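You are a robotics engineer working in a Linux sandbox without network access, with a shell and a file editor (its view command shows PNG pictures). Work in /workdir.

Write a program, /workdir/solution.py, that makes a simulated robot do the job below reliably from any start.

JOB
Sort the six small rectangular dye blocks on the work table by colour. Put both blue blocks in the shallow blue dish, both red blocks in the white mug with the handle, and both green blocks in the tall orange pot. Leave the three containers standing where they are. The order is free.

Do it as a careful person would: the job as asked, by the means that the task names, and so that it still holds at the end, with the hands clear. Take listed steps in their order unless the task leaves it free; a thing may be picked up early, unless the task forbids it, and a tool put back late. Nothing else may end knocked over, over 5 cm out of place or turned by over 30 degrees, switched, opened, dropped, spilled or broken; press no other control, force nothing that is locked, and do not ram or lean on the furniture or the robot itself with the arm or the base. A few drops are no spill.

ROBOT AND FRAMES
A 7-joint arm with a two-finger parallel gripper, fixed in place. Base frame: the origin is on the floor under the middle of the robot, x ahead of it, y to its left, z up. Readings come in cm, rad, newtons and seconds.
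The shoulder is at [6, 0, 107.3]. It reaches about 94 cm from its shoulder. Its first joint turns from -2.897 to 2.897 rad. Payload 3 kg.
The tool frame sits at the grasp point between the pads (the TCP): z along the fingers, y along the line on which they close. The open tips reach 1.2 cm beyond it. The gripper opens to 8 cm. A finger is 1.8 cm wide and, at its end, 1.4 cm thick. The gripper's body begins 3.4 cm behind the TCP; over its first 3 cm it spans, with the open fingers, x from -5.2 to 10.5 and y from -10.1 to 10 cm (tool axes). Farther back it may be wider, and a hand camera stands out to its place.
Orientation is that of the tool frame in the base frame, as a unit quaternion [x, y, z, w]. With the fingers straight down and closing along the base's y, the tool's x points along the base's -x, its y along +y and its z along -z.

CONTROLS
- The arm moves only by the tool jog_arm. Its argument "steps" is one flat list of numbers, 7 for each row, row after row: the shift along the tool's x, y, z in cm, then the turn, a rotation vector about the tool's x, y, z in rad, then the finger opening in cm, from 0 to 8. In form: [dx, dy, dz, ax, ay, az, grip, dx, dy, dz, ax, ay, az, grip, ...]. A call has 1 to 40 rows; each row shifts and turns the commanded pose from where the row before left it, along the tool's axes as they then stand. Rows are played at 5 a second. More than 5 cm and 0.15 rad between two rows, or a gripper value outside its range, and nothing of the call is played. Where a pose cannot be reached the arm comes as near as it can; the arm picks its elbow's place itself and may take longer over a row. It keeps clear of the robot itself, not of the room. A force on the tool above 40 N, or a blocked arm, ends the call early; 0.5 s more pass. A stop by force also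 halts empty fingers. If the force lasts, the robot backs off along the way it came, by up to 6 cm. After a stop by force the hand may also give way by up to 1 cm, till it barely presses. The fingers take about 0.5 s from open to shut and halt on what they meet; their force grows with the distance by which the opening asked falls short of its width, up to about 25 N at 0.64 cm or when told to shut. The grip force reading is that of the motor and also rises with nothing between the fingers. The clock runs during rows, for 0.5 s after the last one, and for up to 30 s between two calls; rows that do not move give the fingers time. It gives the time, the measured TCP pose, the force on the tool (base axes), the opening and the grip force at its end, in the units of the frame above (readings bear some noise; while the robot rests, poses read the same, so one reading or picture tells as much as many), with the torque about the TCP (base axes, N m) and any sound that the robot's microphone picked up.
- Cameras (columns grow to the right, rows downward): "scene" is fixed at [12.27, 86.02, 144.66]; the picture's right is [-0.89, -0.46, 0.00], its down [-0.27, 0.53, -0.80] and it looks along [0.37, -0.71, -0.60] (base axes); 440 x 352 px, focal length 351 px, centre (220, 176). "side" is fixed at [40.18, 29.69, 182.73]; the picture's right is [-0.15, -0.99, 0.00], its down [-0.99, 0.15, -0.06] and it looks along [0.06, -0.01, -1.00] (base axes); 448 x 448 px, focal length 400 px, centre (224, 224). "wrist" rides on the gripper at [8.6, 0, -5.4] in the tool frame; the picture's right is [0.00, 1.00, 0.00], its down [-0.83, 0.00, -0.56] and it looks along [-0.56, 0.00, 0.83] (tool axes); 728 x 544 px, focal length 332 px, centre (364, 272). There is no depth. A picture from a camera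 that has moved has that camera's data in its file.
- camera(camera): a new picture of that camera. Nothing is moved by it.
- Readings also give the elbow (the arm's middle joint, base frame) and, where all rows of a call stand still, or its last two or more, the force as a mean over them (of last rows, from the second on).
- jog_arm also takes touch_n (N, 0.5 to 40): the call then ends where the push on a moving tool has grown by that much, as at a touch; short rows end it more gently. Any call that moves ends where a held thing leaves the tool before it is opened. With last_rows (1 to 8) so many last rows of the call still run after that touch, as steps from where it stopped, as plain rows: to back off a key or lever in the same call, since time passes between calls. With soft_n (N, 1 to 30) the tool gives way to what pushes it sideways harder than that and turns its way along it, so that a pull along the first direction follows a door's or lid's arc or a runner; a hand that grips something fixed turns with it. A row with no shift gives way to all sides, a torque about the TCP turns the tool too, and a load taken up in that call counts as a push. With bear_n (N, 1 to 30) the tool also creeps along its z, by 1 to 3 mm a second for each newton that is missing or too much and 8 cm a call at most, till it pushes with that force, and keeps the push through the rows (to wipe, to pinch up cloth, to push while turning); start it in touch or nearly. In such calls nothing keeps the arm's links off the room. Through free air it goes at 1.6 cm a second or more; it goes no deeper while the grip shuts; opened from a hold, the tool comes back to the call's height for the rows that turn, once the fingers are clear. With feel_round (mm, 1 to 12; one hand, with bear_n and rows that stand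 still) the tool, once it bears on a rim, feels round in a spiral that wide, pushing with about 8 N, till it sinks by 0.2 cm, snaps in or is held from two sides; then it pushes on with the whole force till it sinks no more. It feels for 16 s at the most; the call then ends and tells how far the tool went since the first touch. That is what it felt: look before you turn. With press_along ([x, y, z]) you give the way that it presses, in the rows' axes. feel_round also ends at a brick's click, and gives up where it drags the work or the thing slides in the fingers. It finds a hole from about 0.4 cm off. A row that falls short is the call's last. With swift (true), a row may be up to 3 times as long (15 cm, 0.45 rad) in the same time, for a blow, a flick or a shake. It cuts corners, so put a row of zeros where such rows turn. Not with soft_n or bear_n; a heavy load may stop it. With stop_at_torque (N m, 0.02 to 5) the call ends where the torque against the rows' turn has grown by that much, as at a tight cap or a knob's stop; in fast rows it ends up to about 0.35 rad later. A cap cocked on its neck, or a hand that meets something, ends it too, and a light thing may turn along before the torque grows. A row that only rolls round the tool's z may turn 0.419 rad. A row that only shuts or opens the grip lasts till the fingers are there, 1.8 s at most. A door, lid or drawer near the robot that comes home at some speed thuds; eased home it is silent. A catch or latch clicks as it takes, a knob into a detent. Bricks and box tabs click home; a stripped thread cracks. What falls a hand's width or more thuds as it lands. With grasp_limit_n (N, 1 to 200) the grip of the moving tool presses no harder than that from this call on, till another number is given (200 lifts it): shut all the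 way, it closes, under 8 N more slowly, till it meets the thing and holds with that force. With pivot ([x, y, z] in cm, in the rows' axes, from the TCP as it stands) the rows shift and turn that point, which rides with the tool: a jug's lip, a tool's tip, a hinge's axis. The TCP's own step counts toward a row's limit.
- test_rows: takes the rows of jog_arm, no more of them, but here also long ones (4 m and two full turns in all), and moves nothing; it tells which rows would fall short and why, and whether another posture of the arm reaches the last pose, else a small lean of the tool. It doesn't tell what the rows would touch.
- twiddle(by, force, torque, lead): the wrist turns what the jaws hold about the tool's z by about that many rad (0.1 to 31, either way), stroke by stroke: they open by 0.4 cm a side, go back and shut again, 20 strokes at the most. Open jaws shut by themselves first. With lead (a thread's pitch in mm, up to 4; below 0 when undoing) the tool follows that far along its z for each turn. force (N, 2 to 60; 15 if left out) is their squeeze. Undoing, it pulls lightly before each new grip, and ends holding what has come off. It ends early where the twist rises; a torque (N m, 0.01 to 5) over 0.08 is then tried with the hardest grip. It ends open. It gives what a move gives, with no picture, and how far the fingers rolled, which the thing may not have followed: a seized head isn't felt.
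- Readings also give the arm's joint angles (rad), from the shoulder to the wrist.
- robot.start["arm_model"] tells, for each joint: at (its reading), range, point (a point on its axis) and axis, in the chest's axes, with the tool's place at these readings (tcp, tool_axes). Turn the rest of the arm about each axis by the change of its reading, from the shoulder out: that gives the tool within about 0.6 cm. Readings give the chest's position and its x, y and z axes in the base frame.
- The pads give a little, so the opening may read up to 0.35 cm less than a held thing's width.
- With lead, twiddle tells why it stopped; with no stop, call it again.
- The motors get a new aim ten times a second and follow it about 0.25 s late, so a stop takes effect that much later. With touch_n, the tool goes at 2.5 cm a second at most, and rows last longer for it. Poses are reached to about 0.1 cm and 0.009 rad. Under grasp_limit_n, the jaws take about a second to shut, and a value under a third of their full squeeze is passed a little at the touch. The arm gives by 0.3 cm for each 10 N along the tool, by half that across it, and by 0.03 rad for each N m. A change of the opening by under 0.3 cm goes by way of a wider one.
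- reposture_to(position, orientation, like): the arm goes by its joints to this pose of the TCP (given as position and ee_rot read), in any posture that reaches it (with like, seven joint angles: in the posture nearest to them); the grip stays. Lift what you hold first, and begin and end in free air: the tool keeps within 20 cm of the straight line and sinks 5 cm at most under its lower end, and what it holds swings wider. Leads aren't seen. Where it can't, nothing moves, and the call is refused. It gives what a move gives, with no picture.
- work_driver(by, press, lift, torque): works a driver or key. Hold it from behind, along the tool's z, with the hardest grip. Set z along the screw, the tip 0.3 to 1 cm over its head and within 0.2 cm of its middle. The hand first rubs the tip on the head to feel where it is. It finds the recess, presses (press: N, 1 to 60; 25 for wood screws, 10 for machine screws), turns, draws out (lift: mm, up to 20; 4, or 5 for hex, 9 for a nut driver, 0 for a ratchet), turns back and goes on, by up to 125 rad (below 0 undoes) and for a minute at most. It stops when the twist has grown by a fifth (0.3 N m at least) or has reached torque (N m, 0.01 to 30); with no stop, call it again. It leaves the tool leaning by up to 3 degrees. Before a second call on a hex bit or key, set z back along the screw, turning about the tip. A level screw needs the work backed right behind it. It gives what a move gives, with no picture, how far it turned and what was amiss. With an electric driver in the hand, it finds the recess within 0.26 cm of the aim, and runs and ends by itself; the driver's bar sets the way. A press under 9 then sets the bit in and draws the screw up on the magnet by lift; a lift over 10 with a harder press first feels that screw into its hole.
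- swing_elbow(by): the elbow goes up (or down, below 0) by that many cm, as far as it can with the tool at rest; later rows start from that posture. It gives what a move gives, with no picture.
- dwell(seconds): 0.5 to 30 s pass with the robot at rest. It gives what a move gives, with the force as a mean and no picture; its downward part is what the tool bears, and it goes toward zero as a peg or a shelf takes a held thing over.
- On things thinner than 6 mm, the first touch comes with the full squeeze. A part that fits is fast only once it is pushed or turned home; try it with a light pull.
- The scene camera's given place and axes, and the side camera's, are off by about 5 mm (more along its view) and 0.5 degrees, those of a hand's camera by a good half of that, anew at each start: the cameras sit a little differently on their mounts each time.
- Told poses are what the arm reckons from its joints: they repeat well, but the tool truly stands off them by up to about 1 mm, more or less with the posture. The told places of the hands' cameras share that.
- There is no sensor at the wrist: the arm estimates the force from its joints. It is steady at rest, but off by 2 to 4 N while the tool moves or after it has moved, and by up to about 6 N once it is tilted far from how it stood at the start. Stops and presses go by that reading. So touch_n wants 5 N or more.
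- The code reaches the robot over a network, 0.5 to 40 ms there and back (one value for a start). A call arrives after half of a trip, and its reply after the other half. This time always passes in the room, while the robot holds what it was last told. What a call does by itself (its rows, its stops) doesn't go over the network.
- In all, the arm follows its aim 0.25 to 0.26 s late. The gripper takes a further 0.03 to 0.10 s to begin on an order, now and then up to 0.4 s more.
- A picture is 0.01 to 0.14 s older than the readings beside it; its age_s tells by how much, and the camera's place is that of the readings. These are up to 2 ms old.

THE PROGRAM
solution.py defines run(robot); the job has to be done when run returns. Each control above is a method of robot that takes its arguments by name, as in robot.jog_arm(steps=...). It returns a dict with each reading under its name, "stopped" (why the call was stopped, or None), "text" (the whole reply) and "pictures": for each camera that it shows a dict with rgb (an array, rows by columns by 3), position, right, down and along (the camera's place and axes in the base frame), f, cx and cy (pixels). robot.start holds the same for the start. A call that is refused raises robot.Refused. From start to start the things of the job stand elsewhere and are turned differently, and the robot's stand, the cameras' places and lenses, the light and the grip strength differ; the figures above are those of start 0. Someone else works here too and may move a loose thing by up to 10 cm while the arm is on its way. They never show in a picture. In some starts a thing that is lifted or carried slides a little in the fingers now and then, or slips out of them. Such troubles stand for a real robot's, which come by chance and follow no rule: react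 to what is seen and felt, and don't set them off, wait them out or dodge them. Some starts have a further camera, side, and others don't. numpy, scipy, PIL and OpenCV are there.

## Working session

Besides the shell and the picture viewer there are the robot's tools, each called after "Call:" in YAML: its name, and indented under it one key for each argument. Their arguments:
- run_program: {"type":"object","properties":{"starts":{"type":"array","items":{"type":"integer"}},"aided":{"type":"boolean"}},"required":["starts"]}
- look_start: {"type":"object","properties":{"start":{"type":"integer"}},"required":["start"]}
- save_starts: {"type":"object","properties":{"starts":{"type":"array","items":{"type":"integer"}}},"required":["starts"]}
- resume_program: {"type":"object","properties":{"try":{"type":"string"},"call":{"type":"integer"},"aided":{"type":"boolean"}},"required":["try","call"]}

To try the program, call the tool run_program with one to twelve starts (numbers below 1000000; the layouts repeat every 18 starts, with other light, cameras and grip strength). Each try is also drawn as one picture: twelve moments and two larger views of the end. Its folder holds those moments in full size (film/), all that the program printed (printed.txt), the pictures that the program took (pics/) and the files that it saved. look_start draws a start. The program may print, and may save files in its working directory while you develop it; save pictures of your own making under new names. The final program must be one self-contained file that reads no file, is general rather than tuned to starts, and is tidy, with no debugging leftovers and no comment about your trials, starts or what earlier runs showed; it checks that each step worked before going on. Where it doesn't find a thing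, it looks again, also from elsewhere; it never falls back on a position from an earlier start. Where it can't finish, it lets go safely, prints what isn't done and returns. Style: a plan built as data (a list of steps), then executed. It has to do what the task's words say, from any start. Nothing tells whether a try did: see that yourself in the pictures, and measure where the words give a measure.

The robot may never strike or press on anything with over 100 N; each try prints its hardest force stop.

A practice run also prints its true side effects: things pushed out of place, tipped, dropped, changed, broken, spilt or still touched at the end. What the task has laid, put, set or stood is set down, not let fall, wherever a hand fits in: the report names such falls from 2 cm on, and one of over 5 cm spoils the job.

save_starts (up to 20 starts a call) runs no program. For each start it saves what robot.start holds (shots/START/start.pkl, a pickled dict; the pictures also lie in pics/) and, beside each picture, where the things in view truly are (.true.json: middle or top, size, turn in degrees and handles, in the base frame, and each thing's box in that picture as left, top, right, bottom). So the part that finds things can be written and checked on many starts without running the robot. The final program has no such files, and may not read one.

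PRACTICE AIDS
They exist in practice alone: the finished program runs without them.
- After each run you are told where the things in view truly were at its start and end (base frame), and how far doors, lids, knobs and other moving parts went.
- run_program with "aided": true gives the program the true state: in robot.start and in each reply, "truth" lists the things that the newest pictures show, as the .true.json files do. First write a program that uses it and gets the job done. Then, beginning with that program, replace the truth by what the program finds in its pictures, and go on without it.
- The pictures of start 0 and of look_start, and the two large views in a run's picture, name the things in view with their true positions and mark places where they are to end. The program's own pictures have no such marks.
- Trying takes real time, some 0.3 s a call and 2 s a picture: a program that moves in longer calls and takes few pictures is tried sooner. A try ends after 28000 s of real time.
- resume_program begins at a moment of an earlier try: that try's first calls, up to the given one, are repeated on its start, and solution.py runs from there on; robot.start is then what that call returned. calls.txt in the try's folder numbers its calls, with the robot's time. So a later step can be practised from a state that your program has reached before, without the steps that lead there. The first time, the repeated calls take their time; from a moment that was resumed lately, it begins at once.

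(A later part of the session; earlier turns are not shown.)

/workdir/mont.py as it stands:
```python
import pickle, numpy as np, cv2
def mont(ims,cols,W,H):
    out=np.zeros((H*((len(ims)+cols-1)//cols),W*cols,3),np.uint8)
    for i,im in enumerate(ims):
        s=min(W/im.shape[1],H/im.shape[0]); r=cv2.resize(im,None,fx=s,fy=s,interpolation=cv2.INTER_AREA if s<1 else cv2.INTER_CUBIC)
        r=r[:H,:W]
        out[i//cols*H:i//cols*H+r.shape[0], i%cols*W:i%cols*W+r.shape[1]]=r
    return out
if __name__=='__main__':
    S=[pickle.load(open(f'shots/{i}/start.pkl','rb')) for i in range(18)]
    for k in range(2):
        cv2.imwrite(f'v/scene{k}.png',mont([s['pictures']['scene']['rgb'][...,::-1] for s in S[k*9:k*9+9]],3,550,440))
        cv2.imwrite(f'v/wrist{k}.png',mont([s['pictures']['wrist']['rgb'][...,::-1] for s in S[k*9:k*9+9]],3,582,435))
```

View /workdir/v/scene0.png

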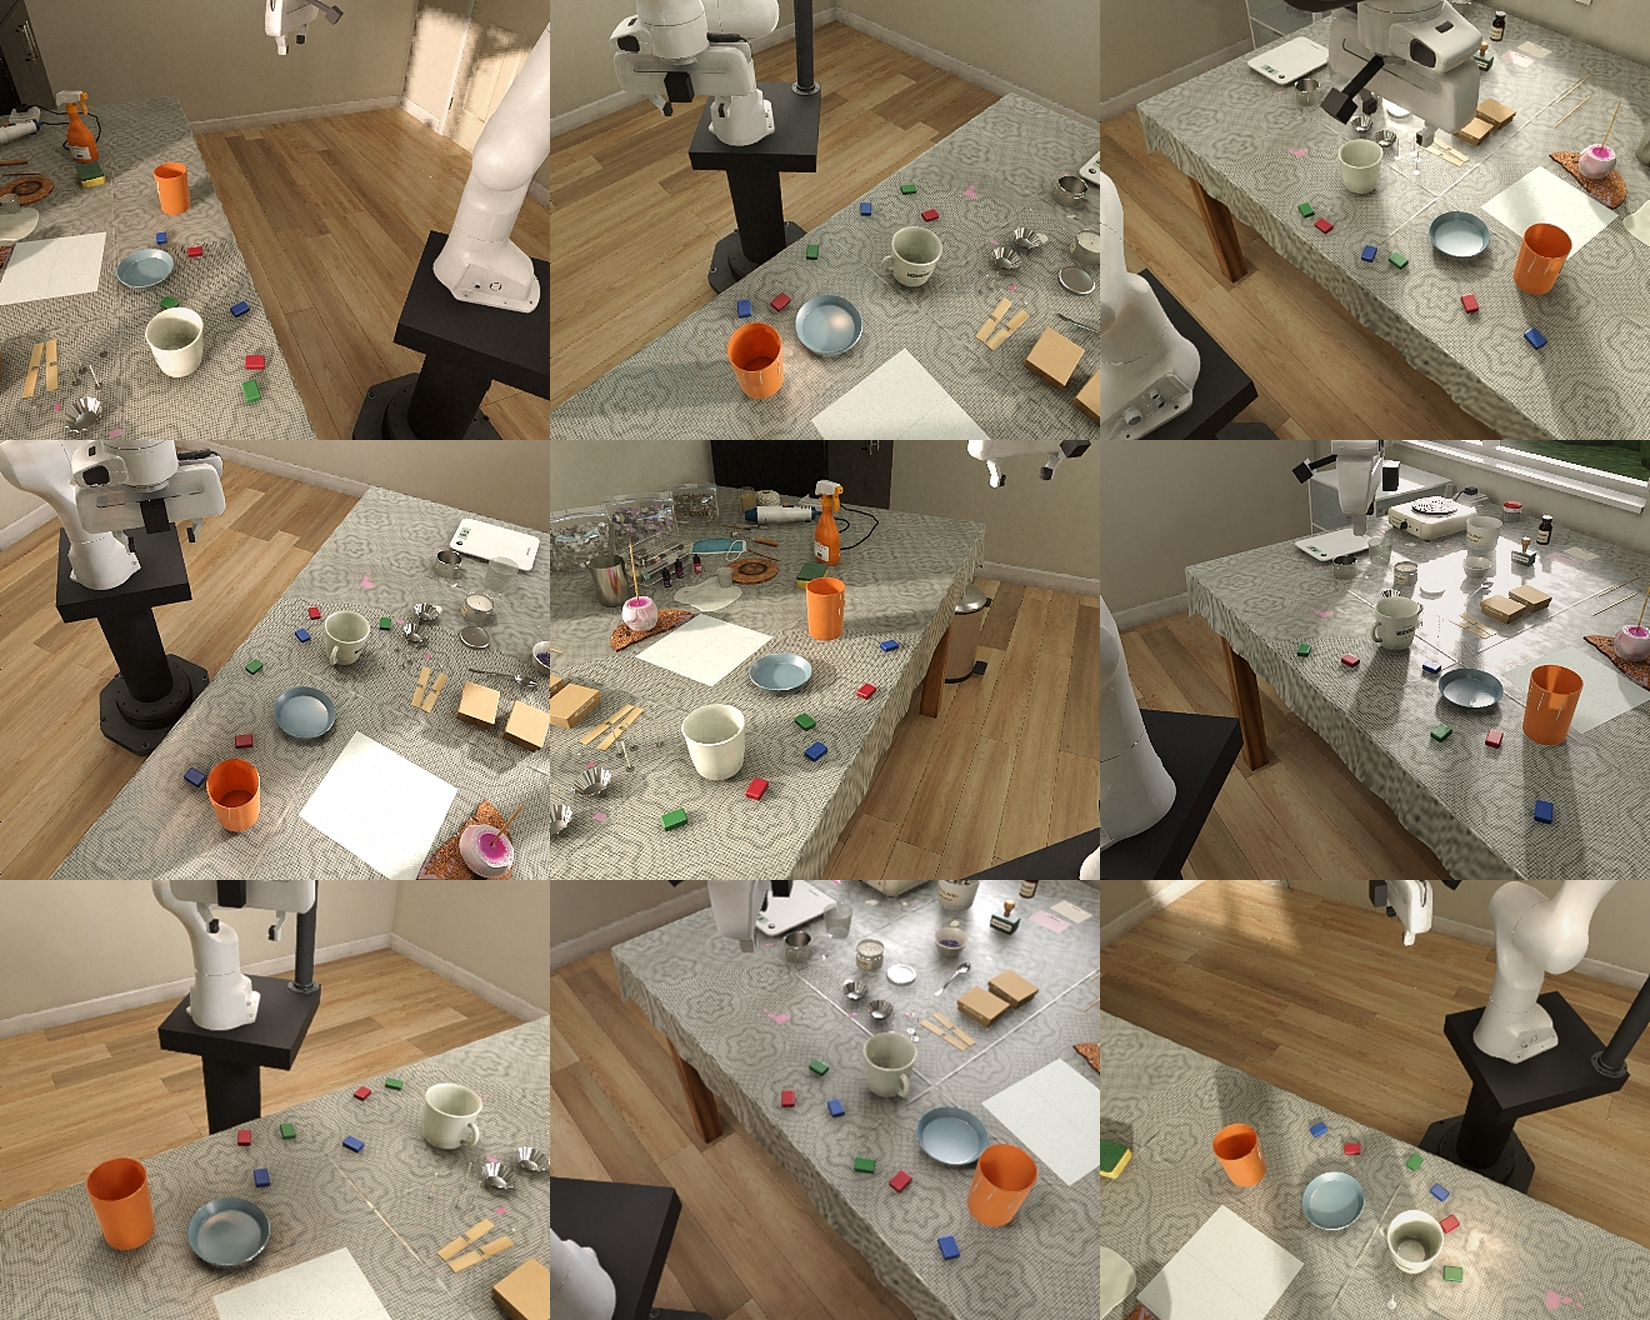

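View /workdir/v/scene1.png

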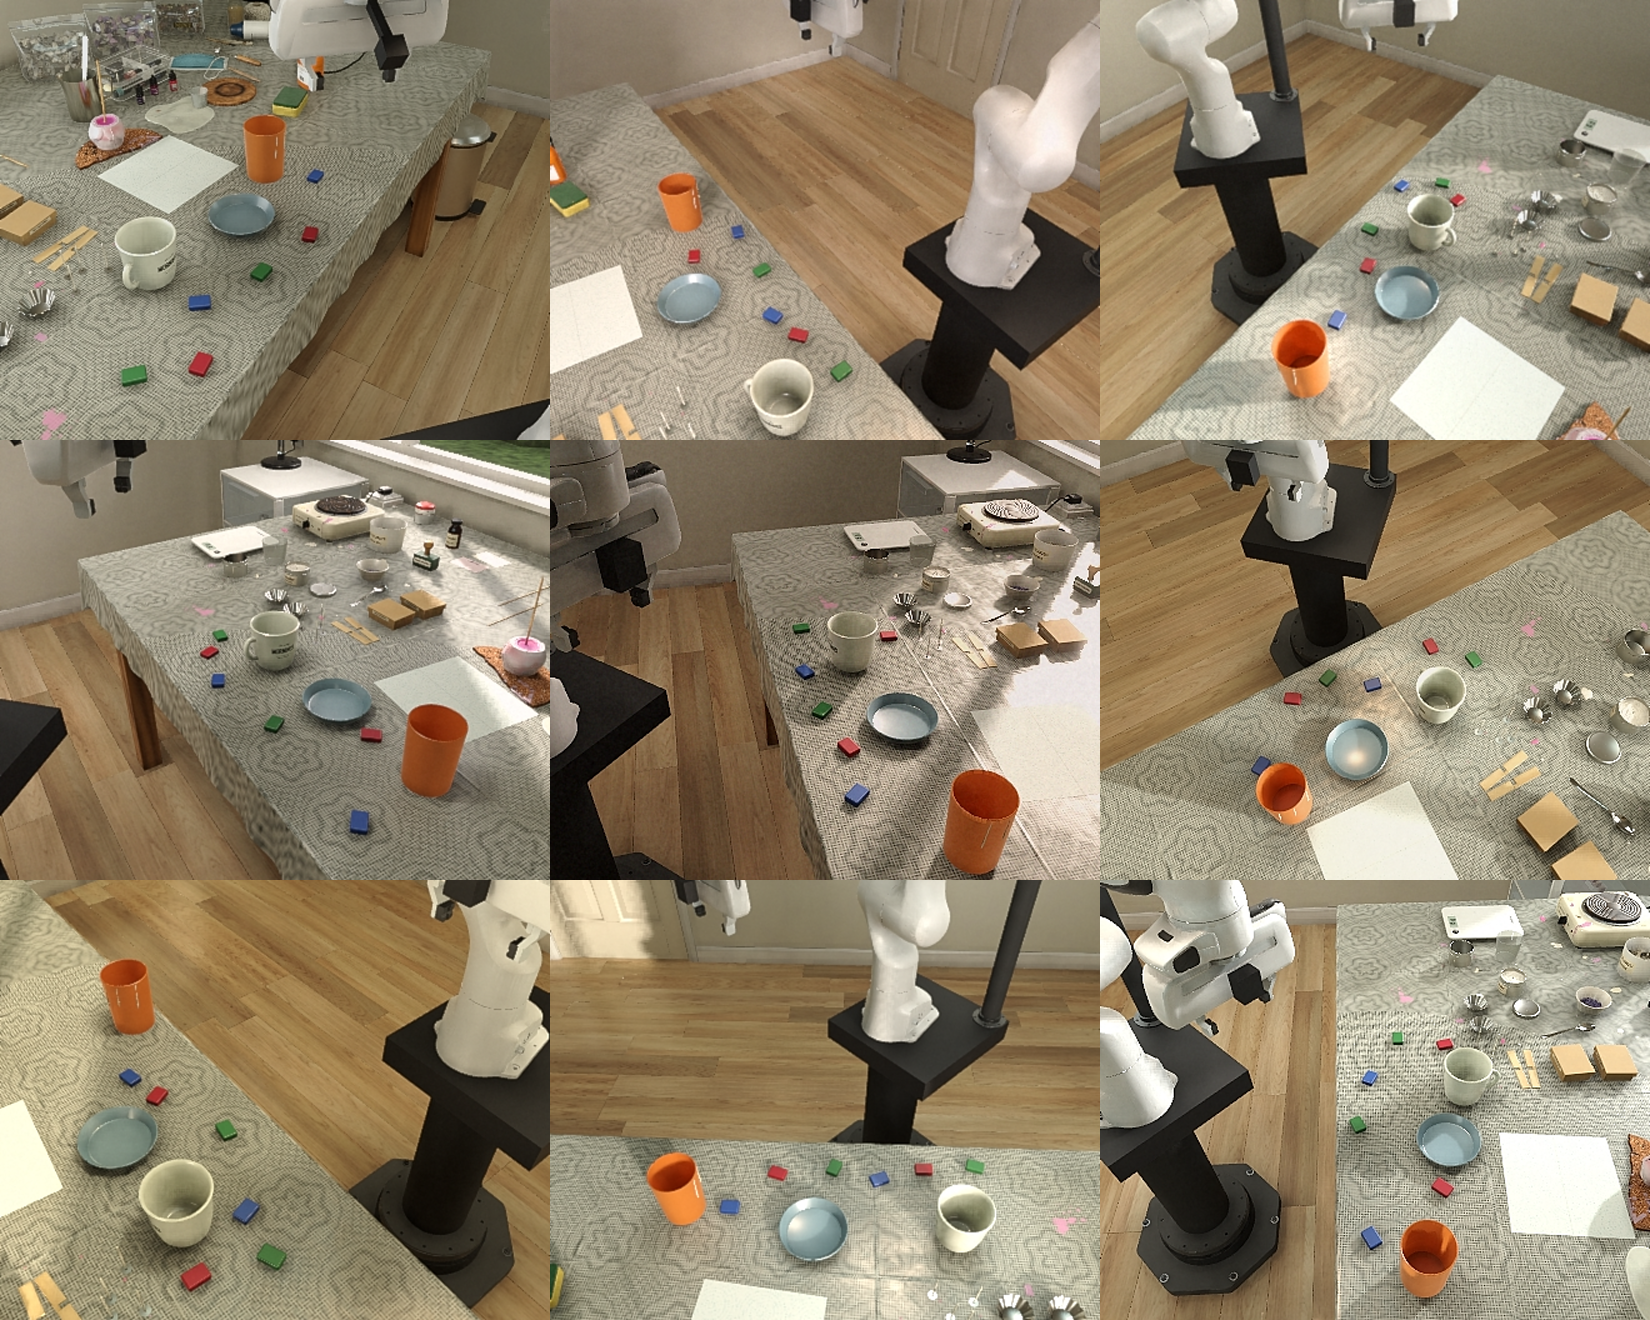

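```bash
cd /workdir; python3 -c "
import pickle,cv2,numpy as np
from mont import mont
def crop(i,c,x0,y0,x1,y1):
    s=pickle.load(open(f'shots/{i}/start.pkl','rb')); return s['pictures'][c]['rgb'][y0:y1,x0:x1,::-1]
ims=[crop(1,'scene',30,0,190,120),crop(2,'scene',160,0,320,130),crop(3,'scene',40,0,200,120),crop(5,'scene',130,0,280,110),crop(17,'scene',20,0,180,135),crop(9,'scene',200,0,370,90)]
cv2.imwrite('v/hand.png',mont(ims,3,560,440))
"
```

```text
(no output)
```

View /workdir/v/hand.png

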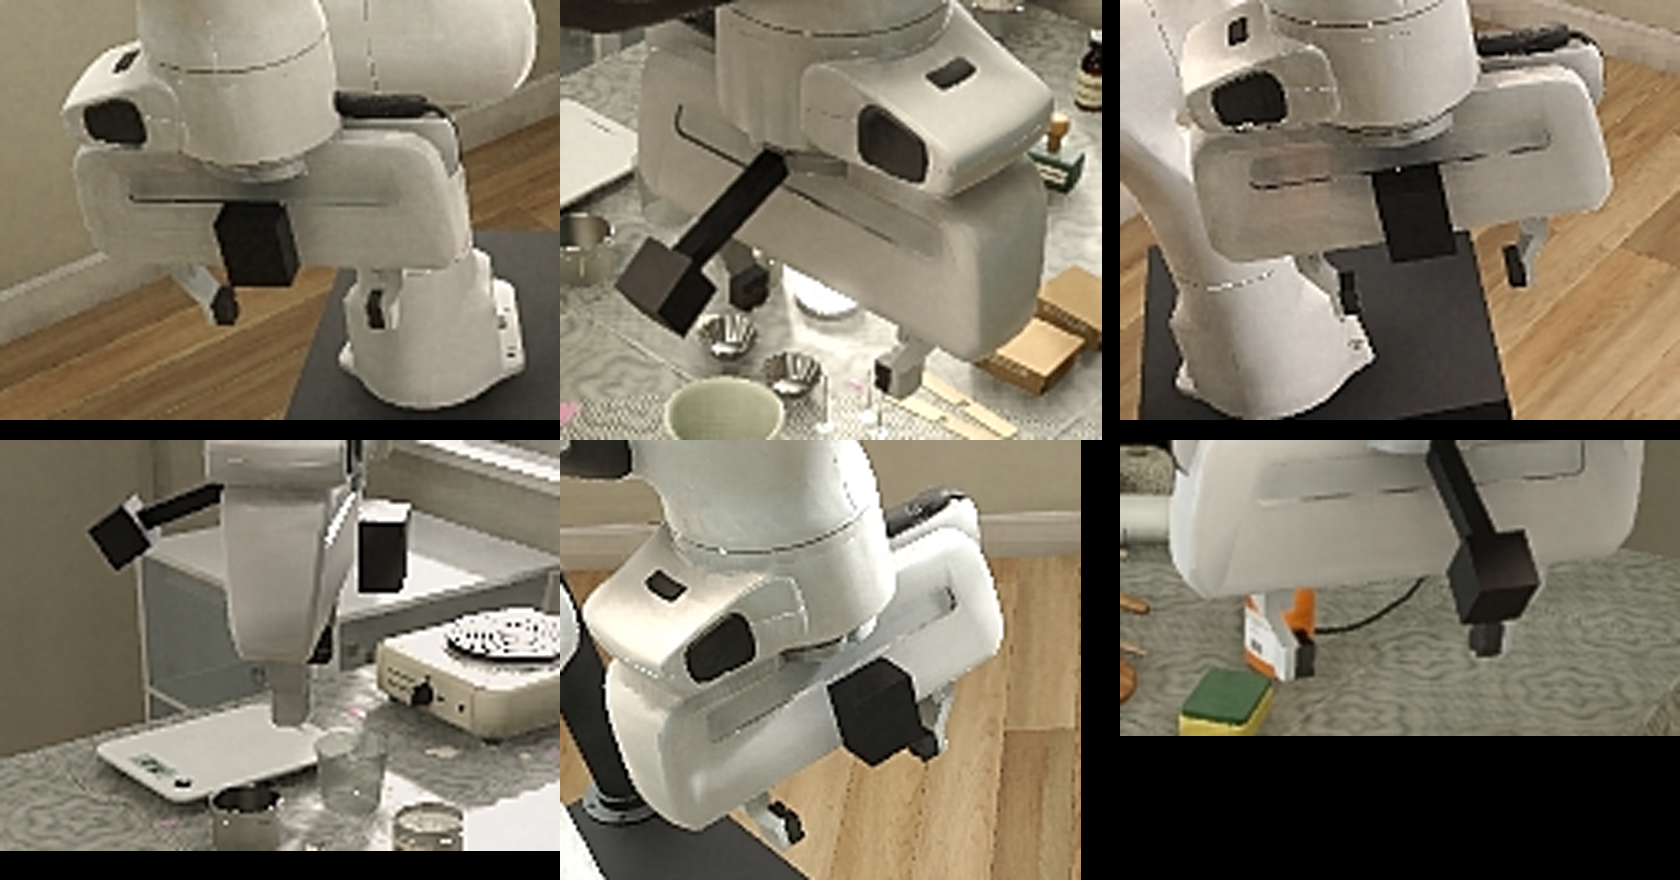

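View /workdir/v/wrist0.png

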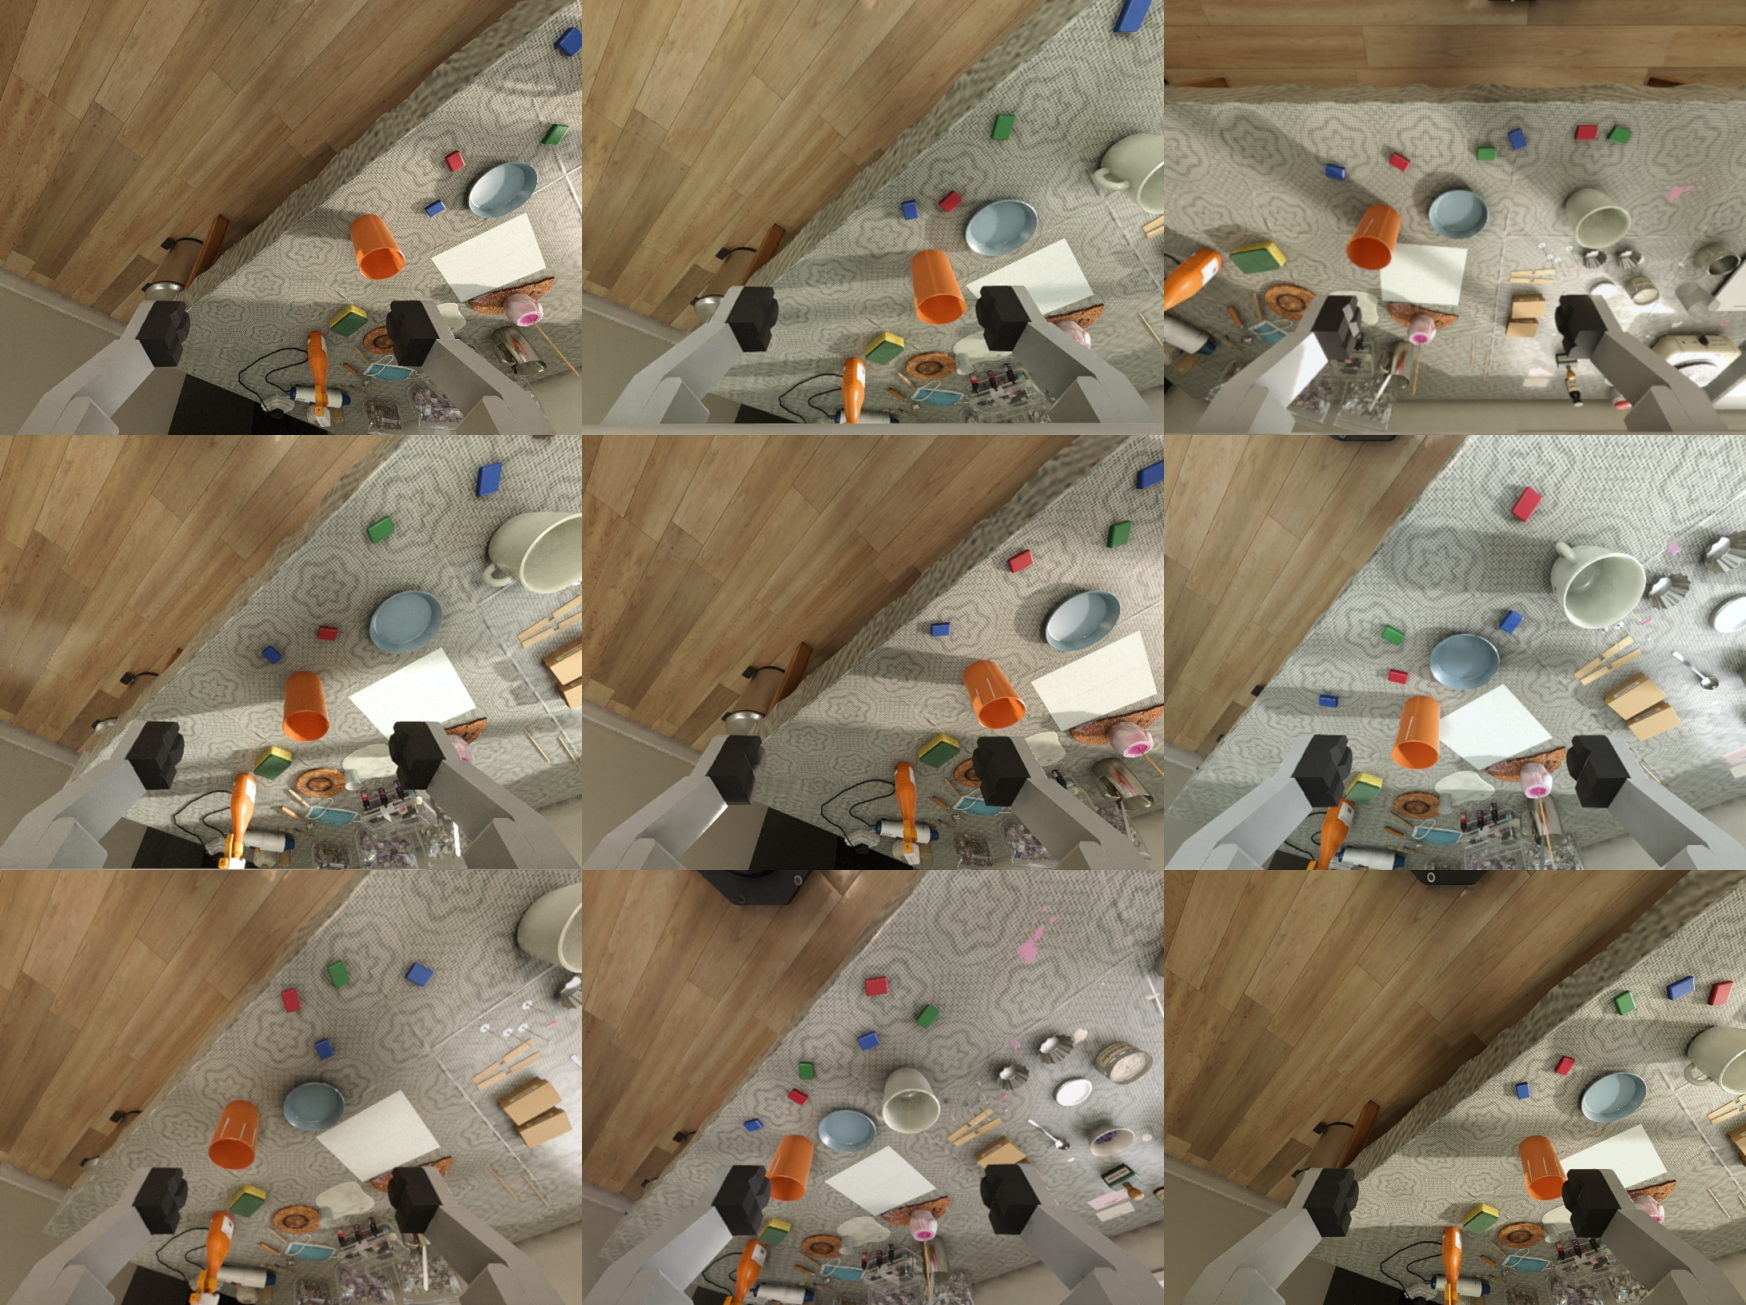

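```bash
cd /workdir; cat > util.py <<'E'
import pickle, json, glob, numpy as np, cv2
from mont import mont
def load(i): return pickle.load(open(f'shots/{i}/start.pkl','rb'))
def truth(i):
    seen={}
    for f in glob.glob(f'shots/{i}/pics/*.true.json'):
        for t in json.load(open(f))['things']: seen[(t['name'],tuple(t['centre']))]=t
    return list(seen.values())
def proj(p,X):
    d=np.asarray(X,float)-np.asarray(p['position']); z=d@np.asarray(p['along'])
    return np.stack([p['cx']+p['f']*(d@np.asarray(p['right']))/z,p['cy']+p['f']*(d@np.asarray(p['down']))/z],-1)
def ortho(p,x0,x1,y0,y1,z,s):
    xs=np.arange(x1,x0,-1/s); ys=np.arange(y1,y0,-1/s)
    X=np.stack(np.broadcast_arrays(xs[:,None],ys[None,:],z),-1)
    uv=(proj(p,X)-0.5).astype(np.float32)
    return cv2.remap(p['rgb'],uv[...,0],uv[...,1],cv2.INTER_LINEAR)
E
python3 -c "
from util import *
from scipy.spatial.transform import Rotation as Ro
import itertools
out=[]
for i,c,b in [(1,'scene',(30,0,190,120)),(2,'scene',(160,0,320,130)),(5,'scene',(130,0,280,110)),(17,'scene',(20,0,180,135)),(9,'scene',(200,0,370,90)),(12,'scene',(0,0,120,90))]:
    s=load(i); p=s['pictures'][c]; R=Ro.from_quat(s['ee_rot']).as_matrix(); P=np.array(s['position'])
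    im=cv2.resize(p['rgb'][b[1]:b[3],b[0]:b[2],::-1],None,fx=4,fy=4,interpolation=cv2.INTER_CUBIC)
    for box,col in [(((-3.2,3.2),(-10.2,10.2),(-10,-3.4)),(0,255,0)),(((-5.3,-3.2),(-1.8,1.8),(-9.5,-5.4)),(0,0,255)),(((7.5,11.5),(-1.5,1.5),(-8.5,-4.5)),(255,0,0)),(((-.9,.9),(4,5.4),(-1,1.2)),(0,255,255)),(((-.9,.9),(-5.4,-4),(-1,1.2)),(0,255,255))]:
        C=list(itertools.product(*box))
        for a,bb in itertools.combinations(C,2):
            if sum(x!=y for x,y in zip(a,bb))==1:
                uv=(proj(p,P+np.array([a,bb])@R.T)-b[:2])*4
                cv2.line(im,tuple(uv[0].astype(int)),tuple(uv[1].astype(int)),col,1)
    out.append(im)
cv2.imwrite('v/hand.png',mont(out,3,560,440))
out=[]
for i in [3,5,11,13,17,15]:
    s=load(i); 
    T=truth(i); m=[t for t in T if t['name']=='white mug'][0]['centre']
    out.append(ortho(s['pictures']['side'],m[0]-25,m[0]+25,m[1]-20,m[1]+30,76,10)[...,::-1])
cv2.imwrite('v/o.png',mont(out,3,500,500))
"
```

```text
(no output)
```

View /workdir/v/hand.png

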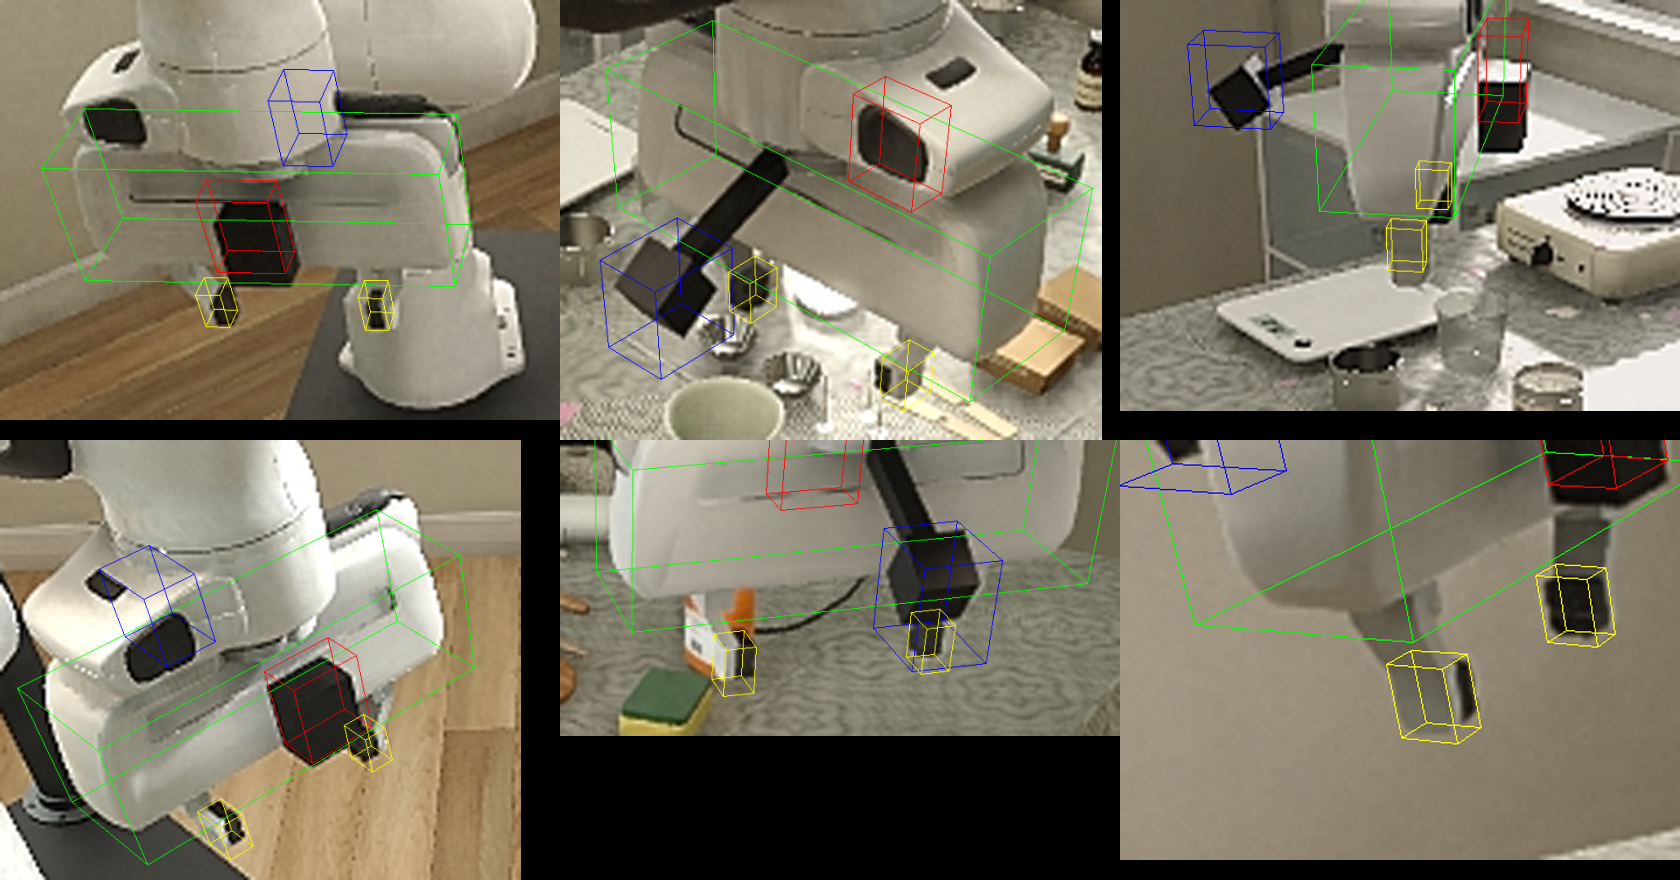

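View /workdir/v/o.png

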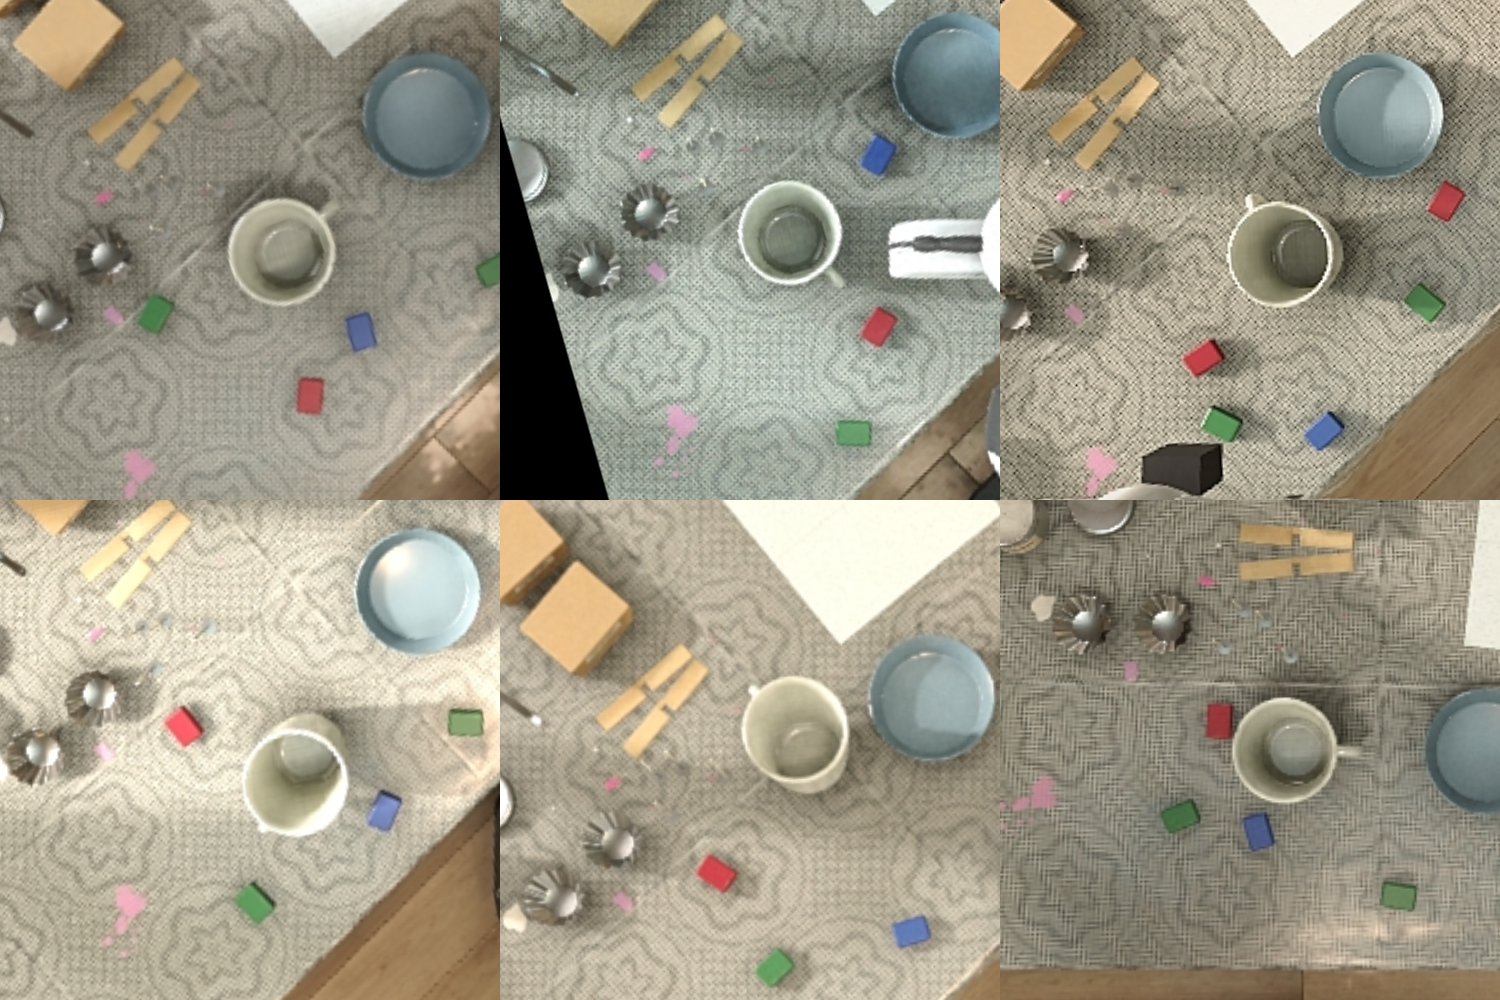

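```bash
cd /workdir; cat > solution.py <<'E'
import numpy as np, time, pickle
from scipy.spatial.transform import Rotation as Ro

def frame(yaw, tilt=0.0):
    return (Ro.from_euler('z', yaw) * Ro.from_euler('y', np.pi + tilt)).as_matrix()

class Arm:
    def __init__(s, robot):
        s.robot = robot; s.take(robot.start); s.grip = 8.0
    def take(s, r):
        s.r = r; s.p = np.array(r['position'], float); s.R = Ro.from_quat(r['ee_rot']).as_matrix(); return r
    def rows(s, way, step, grip):
        p, R = s.p, s.R; rows = []
        for p1, R1 in way:
            p1=np.array(p1,float)
            rv = Ro.from_matrix(R.T @ R1).as_rotvec()
            n = max(1, int(np.ceil(max(np.linalg.norm(p1 - p) / step, np.linalg.norm(rv) / 0.14))))
            d = (p1 - p) / n
            for k in range(n):
                rows.append([*(R.T @ d), *(rv / n), grip]); R = R @ Ro.from_rotvec(rv / n).as_matrix()
            p = p1
        return rows
    def go(s, way, step=4.5, grip=None, **kw):
        if grip is not None: s.grip = grip
        rows = s.rows(way, step, s.grip)
        for i in range(0, len(rows), 40):
            r = s.take(s.robot.jog_arm(steps=[float(v) for v in np.ravel(rows[i:i + 40])], **kw))
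        print('go', np.round(way[-1][0],2), '->', s.p, 'rot err %.3f'%Ro.from_matrix(s.R.T@way[-1][1]).magnitude(), r['stopped'], r['contact_force'], r['grip_width'], r['gripper_force'], r['time_s'], list(r.get('pictures',{})))
        return r
    def hand(s, g):
        s.grip = g
        r=s.take(s.robot.jog_arm(steps=[0,0,0,0,0,0,g]))
        print('hand', r['grip_width'], r['gripper_force'], r['position'], r['time_s'])
        return r

def run(robot):
    a = Arm(robot)
    T = robot.start['truth']
    T = T['things'] if isinstance(T, dict) else T
    get = lambda n: [t for t in T if t['name'] == n]
    mug, pot, dish = get('white mug')[0], get('tool pot')[0], get('wax cube dish')[0]
    blocks = sorted(get('dye block'), key=lambda t: -t['centre'][1])
    print(robot.test_rows(steps=[0,0,-100,0,0,0,8]))
    print(robot.test_rows(steps=[0,0,-1,0,0,0,8]))
    for y in (10,-15,-40):
        a.go([((55,y,112), frame(0, 0.45))]); r=robot.camera(camera='wrist')
    print(r['text'])
    mc = np.array(mug['centre'][:2]) - 1.25*np.array([np.cos(np.radians(mug['yaw'])), np.sin(np.radians(mug['yaw']))])
    jobs = [(2, pot['centre'][:2], 87.5+1.5), (3, pot['centre'][:2], 87.5-2.0), (1, mc, 85.4+1.5), (0, mc, 85.4-2.8), (5, dish['centre'][:2], 77.8)]
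    for i, c, z in jobs:
        b = blocks[i]; yaw = (np.radians(b['yaw']) + np.pi/2) % np.pi - np.pi/2
        R = frame(yaw); x, y = b['centre'][:2]
        a.go([((*a.p[:2], 95), a.R), ((x, y, 95), R)], grip=5.0); robot.camera(camera='wrist')
        a.go([((x, y, 80), R)]); robot.camera(camera='wrist')
        r=a.go([((x, y, 76.8), R)], step=0.4, touch_n=6); print(r['text'])
        a.go([((x, y, 77.4), R)])
        a.hand(0)
        a.go([((x, y, 95), R), ((*c, 95), frame(0))]); robot.camera(camera='wrist')
        a.go([((*c, z), frame(0))], step=1, touch_n=6); robot.camera(camera='wrist'); robot.camera(camera='scene')
        a.hand(3.1)
        a.go([((*c, 95), frame(0))]); robot.camera(camera='wrist')
E
```

```text
(no output)
```

Call:
run_program:
  starts: [2]
  aided: true

```text
start 2: the program ran to its end; ended at 109 s after 83 calls; force stops 2, the hardest at 40 N; side effects: dye block was dropped, not set down; dye block was let fall 10 cm into its place; picture: runs/002_start2/film.png
truly, at the start (base frame, cm): dye block middle [47.1, 2.4, 76.6], turned -90.0 degrees; white mug middle [62.7, 6.7, 80.7], turned 42.0 degrees; dye block middle [52.6, -31.2, 76.6], turned 57.0 degrees; dye block middle [48.3, -9.6, 76.6], turned 25.0 degrees; wax cube dish middle [64.0, -20.0, 77.1], turned -90.0 degrees; dye block middle [54.6, -43.8, 76.6], turned 75.0 degrees; dye block middle [51.0, -15.0, 76.6], turned -90.0 degrees; tool pot middle [65.9, -36.5, 81.8], turned -63.0 degrees; dye block middle [47.6, 8.5, 76.6], turned -107.0 degrees
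truly, at the end (base frame, cm): dye block middle [62.0, 5.9, 77.2], turned -1.0 degrees; white mug middle [63.1, 6.7, 80.7], turned 41.0 degrees; dye block middle [52.6, -31.2, 76.6], turned 57.0 degrees; dye block middle [65.8, -36.5, 77.2], turned -1.0 degrees; wax cube dish middle [64.0, -20.0, 77.1], turned -90.0 degrees; dye block middle [64.1, -20.0, 77.0], turned 0.0 degrees; dye block middle [65.2, -36.4, 78.4], turned -1.0 degrees; tool pot middle [65.8, -36.4, 81.8], turned -63.0 degrees; dye block middle [61.7, 6.0, 78.4], turned 179.0 degrees; tabbed wick middle [73.6, -0.4, 79.0], turned -90.0 degrees; paper towel middle [84.0, -29.4, 76.0], its own corners [[74.7, -17.8, 76.0], [72.4, -38.7, 76.0], [93.3, -40.9, 76.0], [95.6, -20.1, 76.0]], 100% lying open; tabbed wick middle [77.2, 2.1, 79.0], turned -90.0 degrees; wick centring bar middle [82.5, -1.0, 76.1], turned -85.0 degrees; tabbed wick middle [78.2, 4.3, 79.0], turned -90.0 degrees; tabbed wick middle [74.5, 6.2, 79.0], turned -90.0 degrees; wick centring bar middle [85.5, -1.0, 76.1], turned -94.0 degrees
r_force: 0.0
joint angles: [0.009, 0.353, 0.138, 2.604, -0.257, 0.199, -0.88]
elbow: [24.6, 1.3, 134.12]
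joints allow a turn about the tool's z of: [4.014, -3.491]
chest position: [0.0, -0.0, 107.31]
chest axes: [[1.0, 0.0, 0.0], [0.0, 1.0, 0.0], [0.0, 0.0, 1.0]]
stops so far: 2, the hardest at 40 N
stopped in row 13: the force on the tool passed its limit at 40 N (the readings are from after the stop); the commanded pose is now the measured one
go [47.6  8.5 77.4] -> [47.64  8.46 77.35] rot err 0.006 None [-0.3, 0.7, -1.6] 5.02 0.1 74.7 []
hand 2.44 24.8 [47.64, 8.45, 77.34] 76.1
go [61.77  5.86 95.  ] -> [61.67  5.93 95.07] rot err 0.008 None [-3.5, 0.9, -0.7] 2.44 25.0 79.5 []
go [61.77  5.86 82.6 ] -> [61.82  6.03 82.58] rot err 0.008 None [-1.8, 0.6, 0.6] 2.44 25.0 85.1 []
hand 3.0 0.0 [61.88, 5.96, 82.6] 86.2
go [61.77  5.86 95.  ] -> [61.66  5.85 94.9 ] rot err 0.003 None [-1.4, 0.1, 0.6] 3.12 0.0 87.3 []
go [ 54.6 -43.8  95. ] -> [ 54.69 -43.82  95.05] rot err 0.006 None [-1.3, -0.2, 3.1] 5.02 0.1 90.5 []
go [ 54.6 -43.8  80. ] -> [ 54.56 -43.78  80.  ] rot err 0.006 None [-1.1, 0.0, 0.3] 5.02 0.0 91.8 []
go [ 54.6 -43.8  76.8] -> [ 54.59 -43.79  77.27] rot err 0.005 stopped in row 9: the force on the tool changed by as much as was asked; the commanded pose now lies on the row's line, as far along as the tool got [-1.2, -0.1, -0.8] 5.02 0.1 94.3 []
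time_s: 94.3
position: [54.59, -43.79, 77.27]
ee_rot: [-0.609, 0.793, 0.002, 0.001]
contact_force: [-1.2, -0.1, -0.8]
torque: [-0.03, -0.05, -0.1]
grip_width: 5.02
gripper_force: 0.1
joint angles: [-0.785, 0.761, 0.054, 1.766, -0.061, 0.62, -2.004]
elbow: [25.89, -19.29, 124.5]
joints allow a turn about the tool's z of: [4.712, -2.094]
chest position: [0.0, -0.0, 107.31]
chest axes: [[1.0, 0.0, 0.0], [0.0, 1.0, 0.0], [0.0, 0.0, 1.0]]
stops so far: 2, the hardest at 40 N
stopped in row 9: the force on the tool changed by as much as was asked; the commanded pose now lies on the row's line, as far along as the tool got
go [ 54.6 -43.8  77.4] -> [ 54.59 -43.82  77.35] rot err 0.013 None [-0.8, -0.2, -0.4] 5.02 0.1 95.0 []
hand 2.44 25.0 [54.59, -43.83, 77.35] 95.9
go [ 64. -20.  95.] -> [ 63.78 -19.98  95.04] rot err 0.011 None [-1.9, 1.4, -0.1] 2.44 25.0 99.2 []
go [ 64.  -20.   77.8] -> [ 64.06 -19.97  77.79] rot err 0.006 None [-2.4, -0.7, 0.2] 2.44 24.9 106.6 []
hand 3.12 0.1 [64.05, -19.97, 77.79] 107.5
go [ 64. -20.  95.] -> [ 63.93 -20.    94.91] rot err 0.004 None [-1.6, 0.8, -1.1] 3.12 0.0 108.8 []
```

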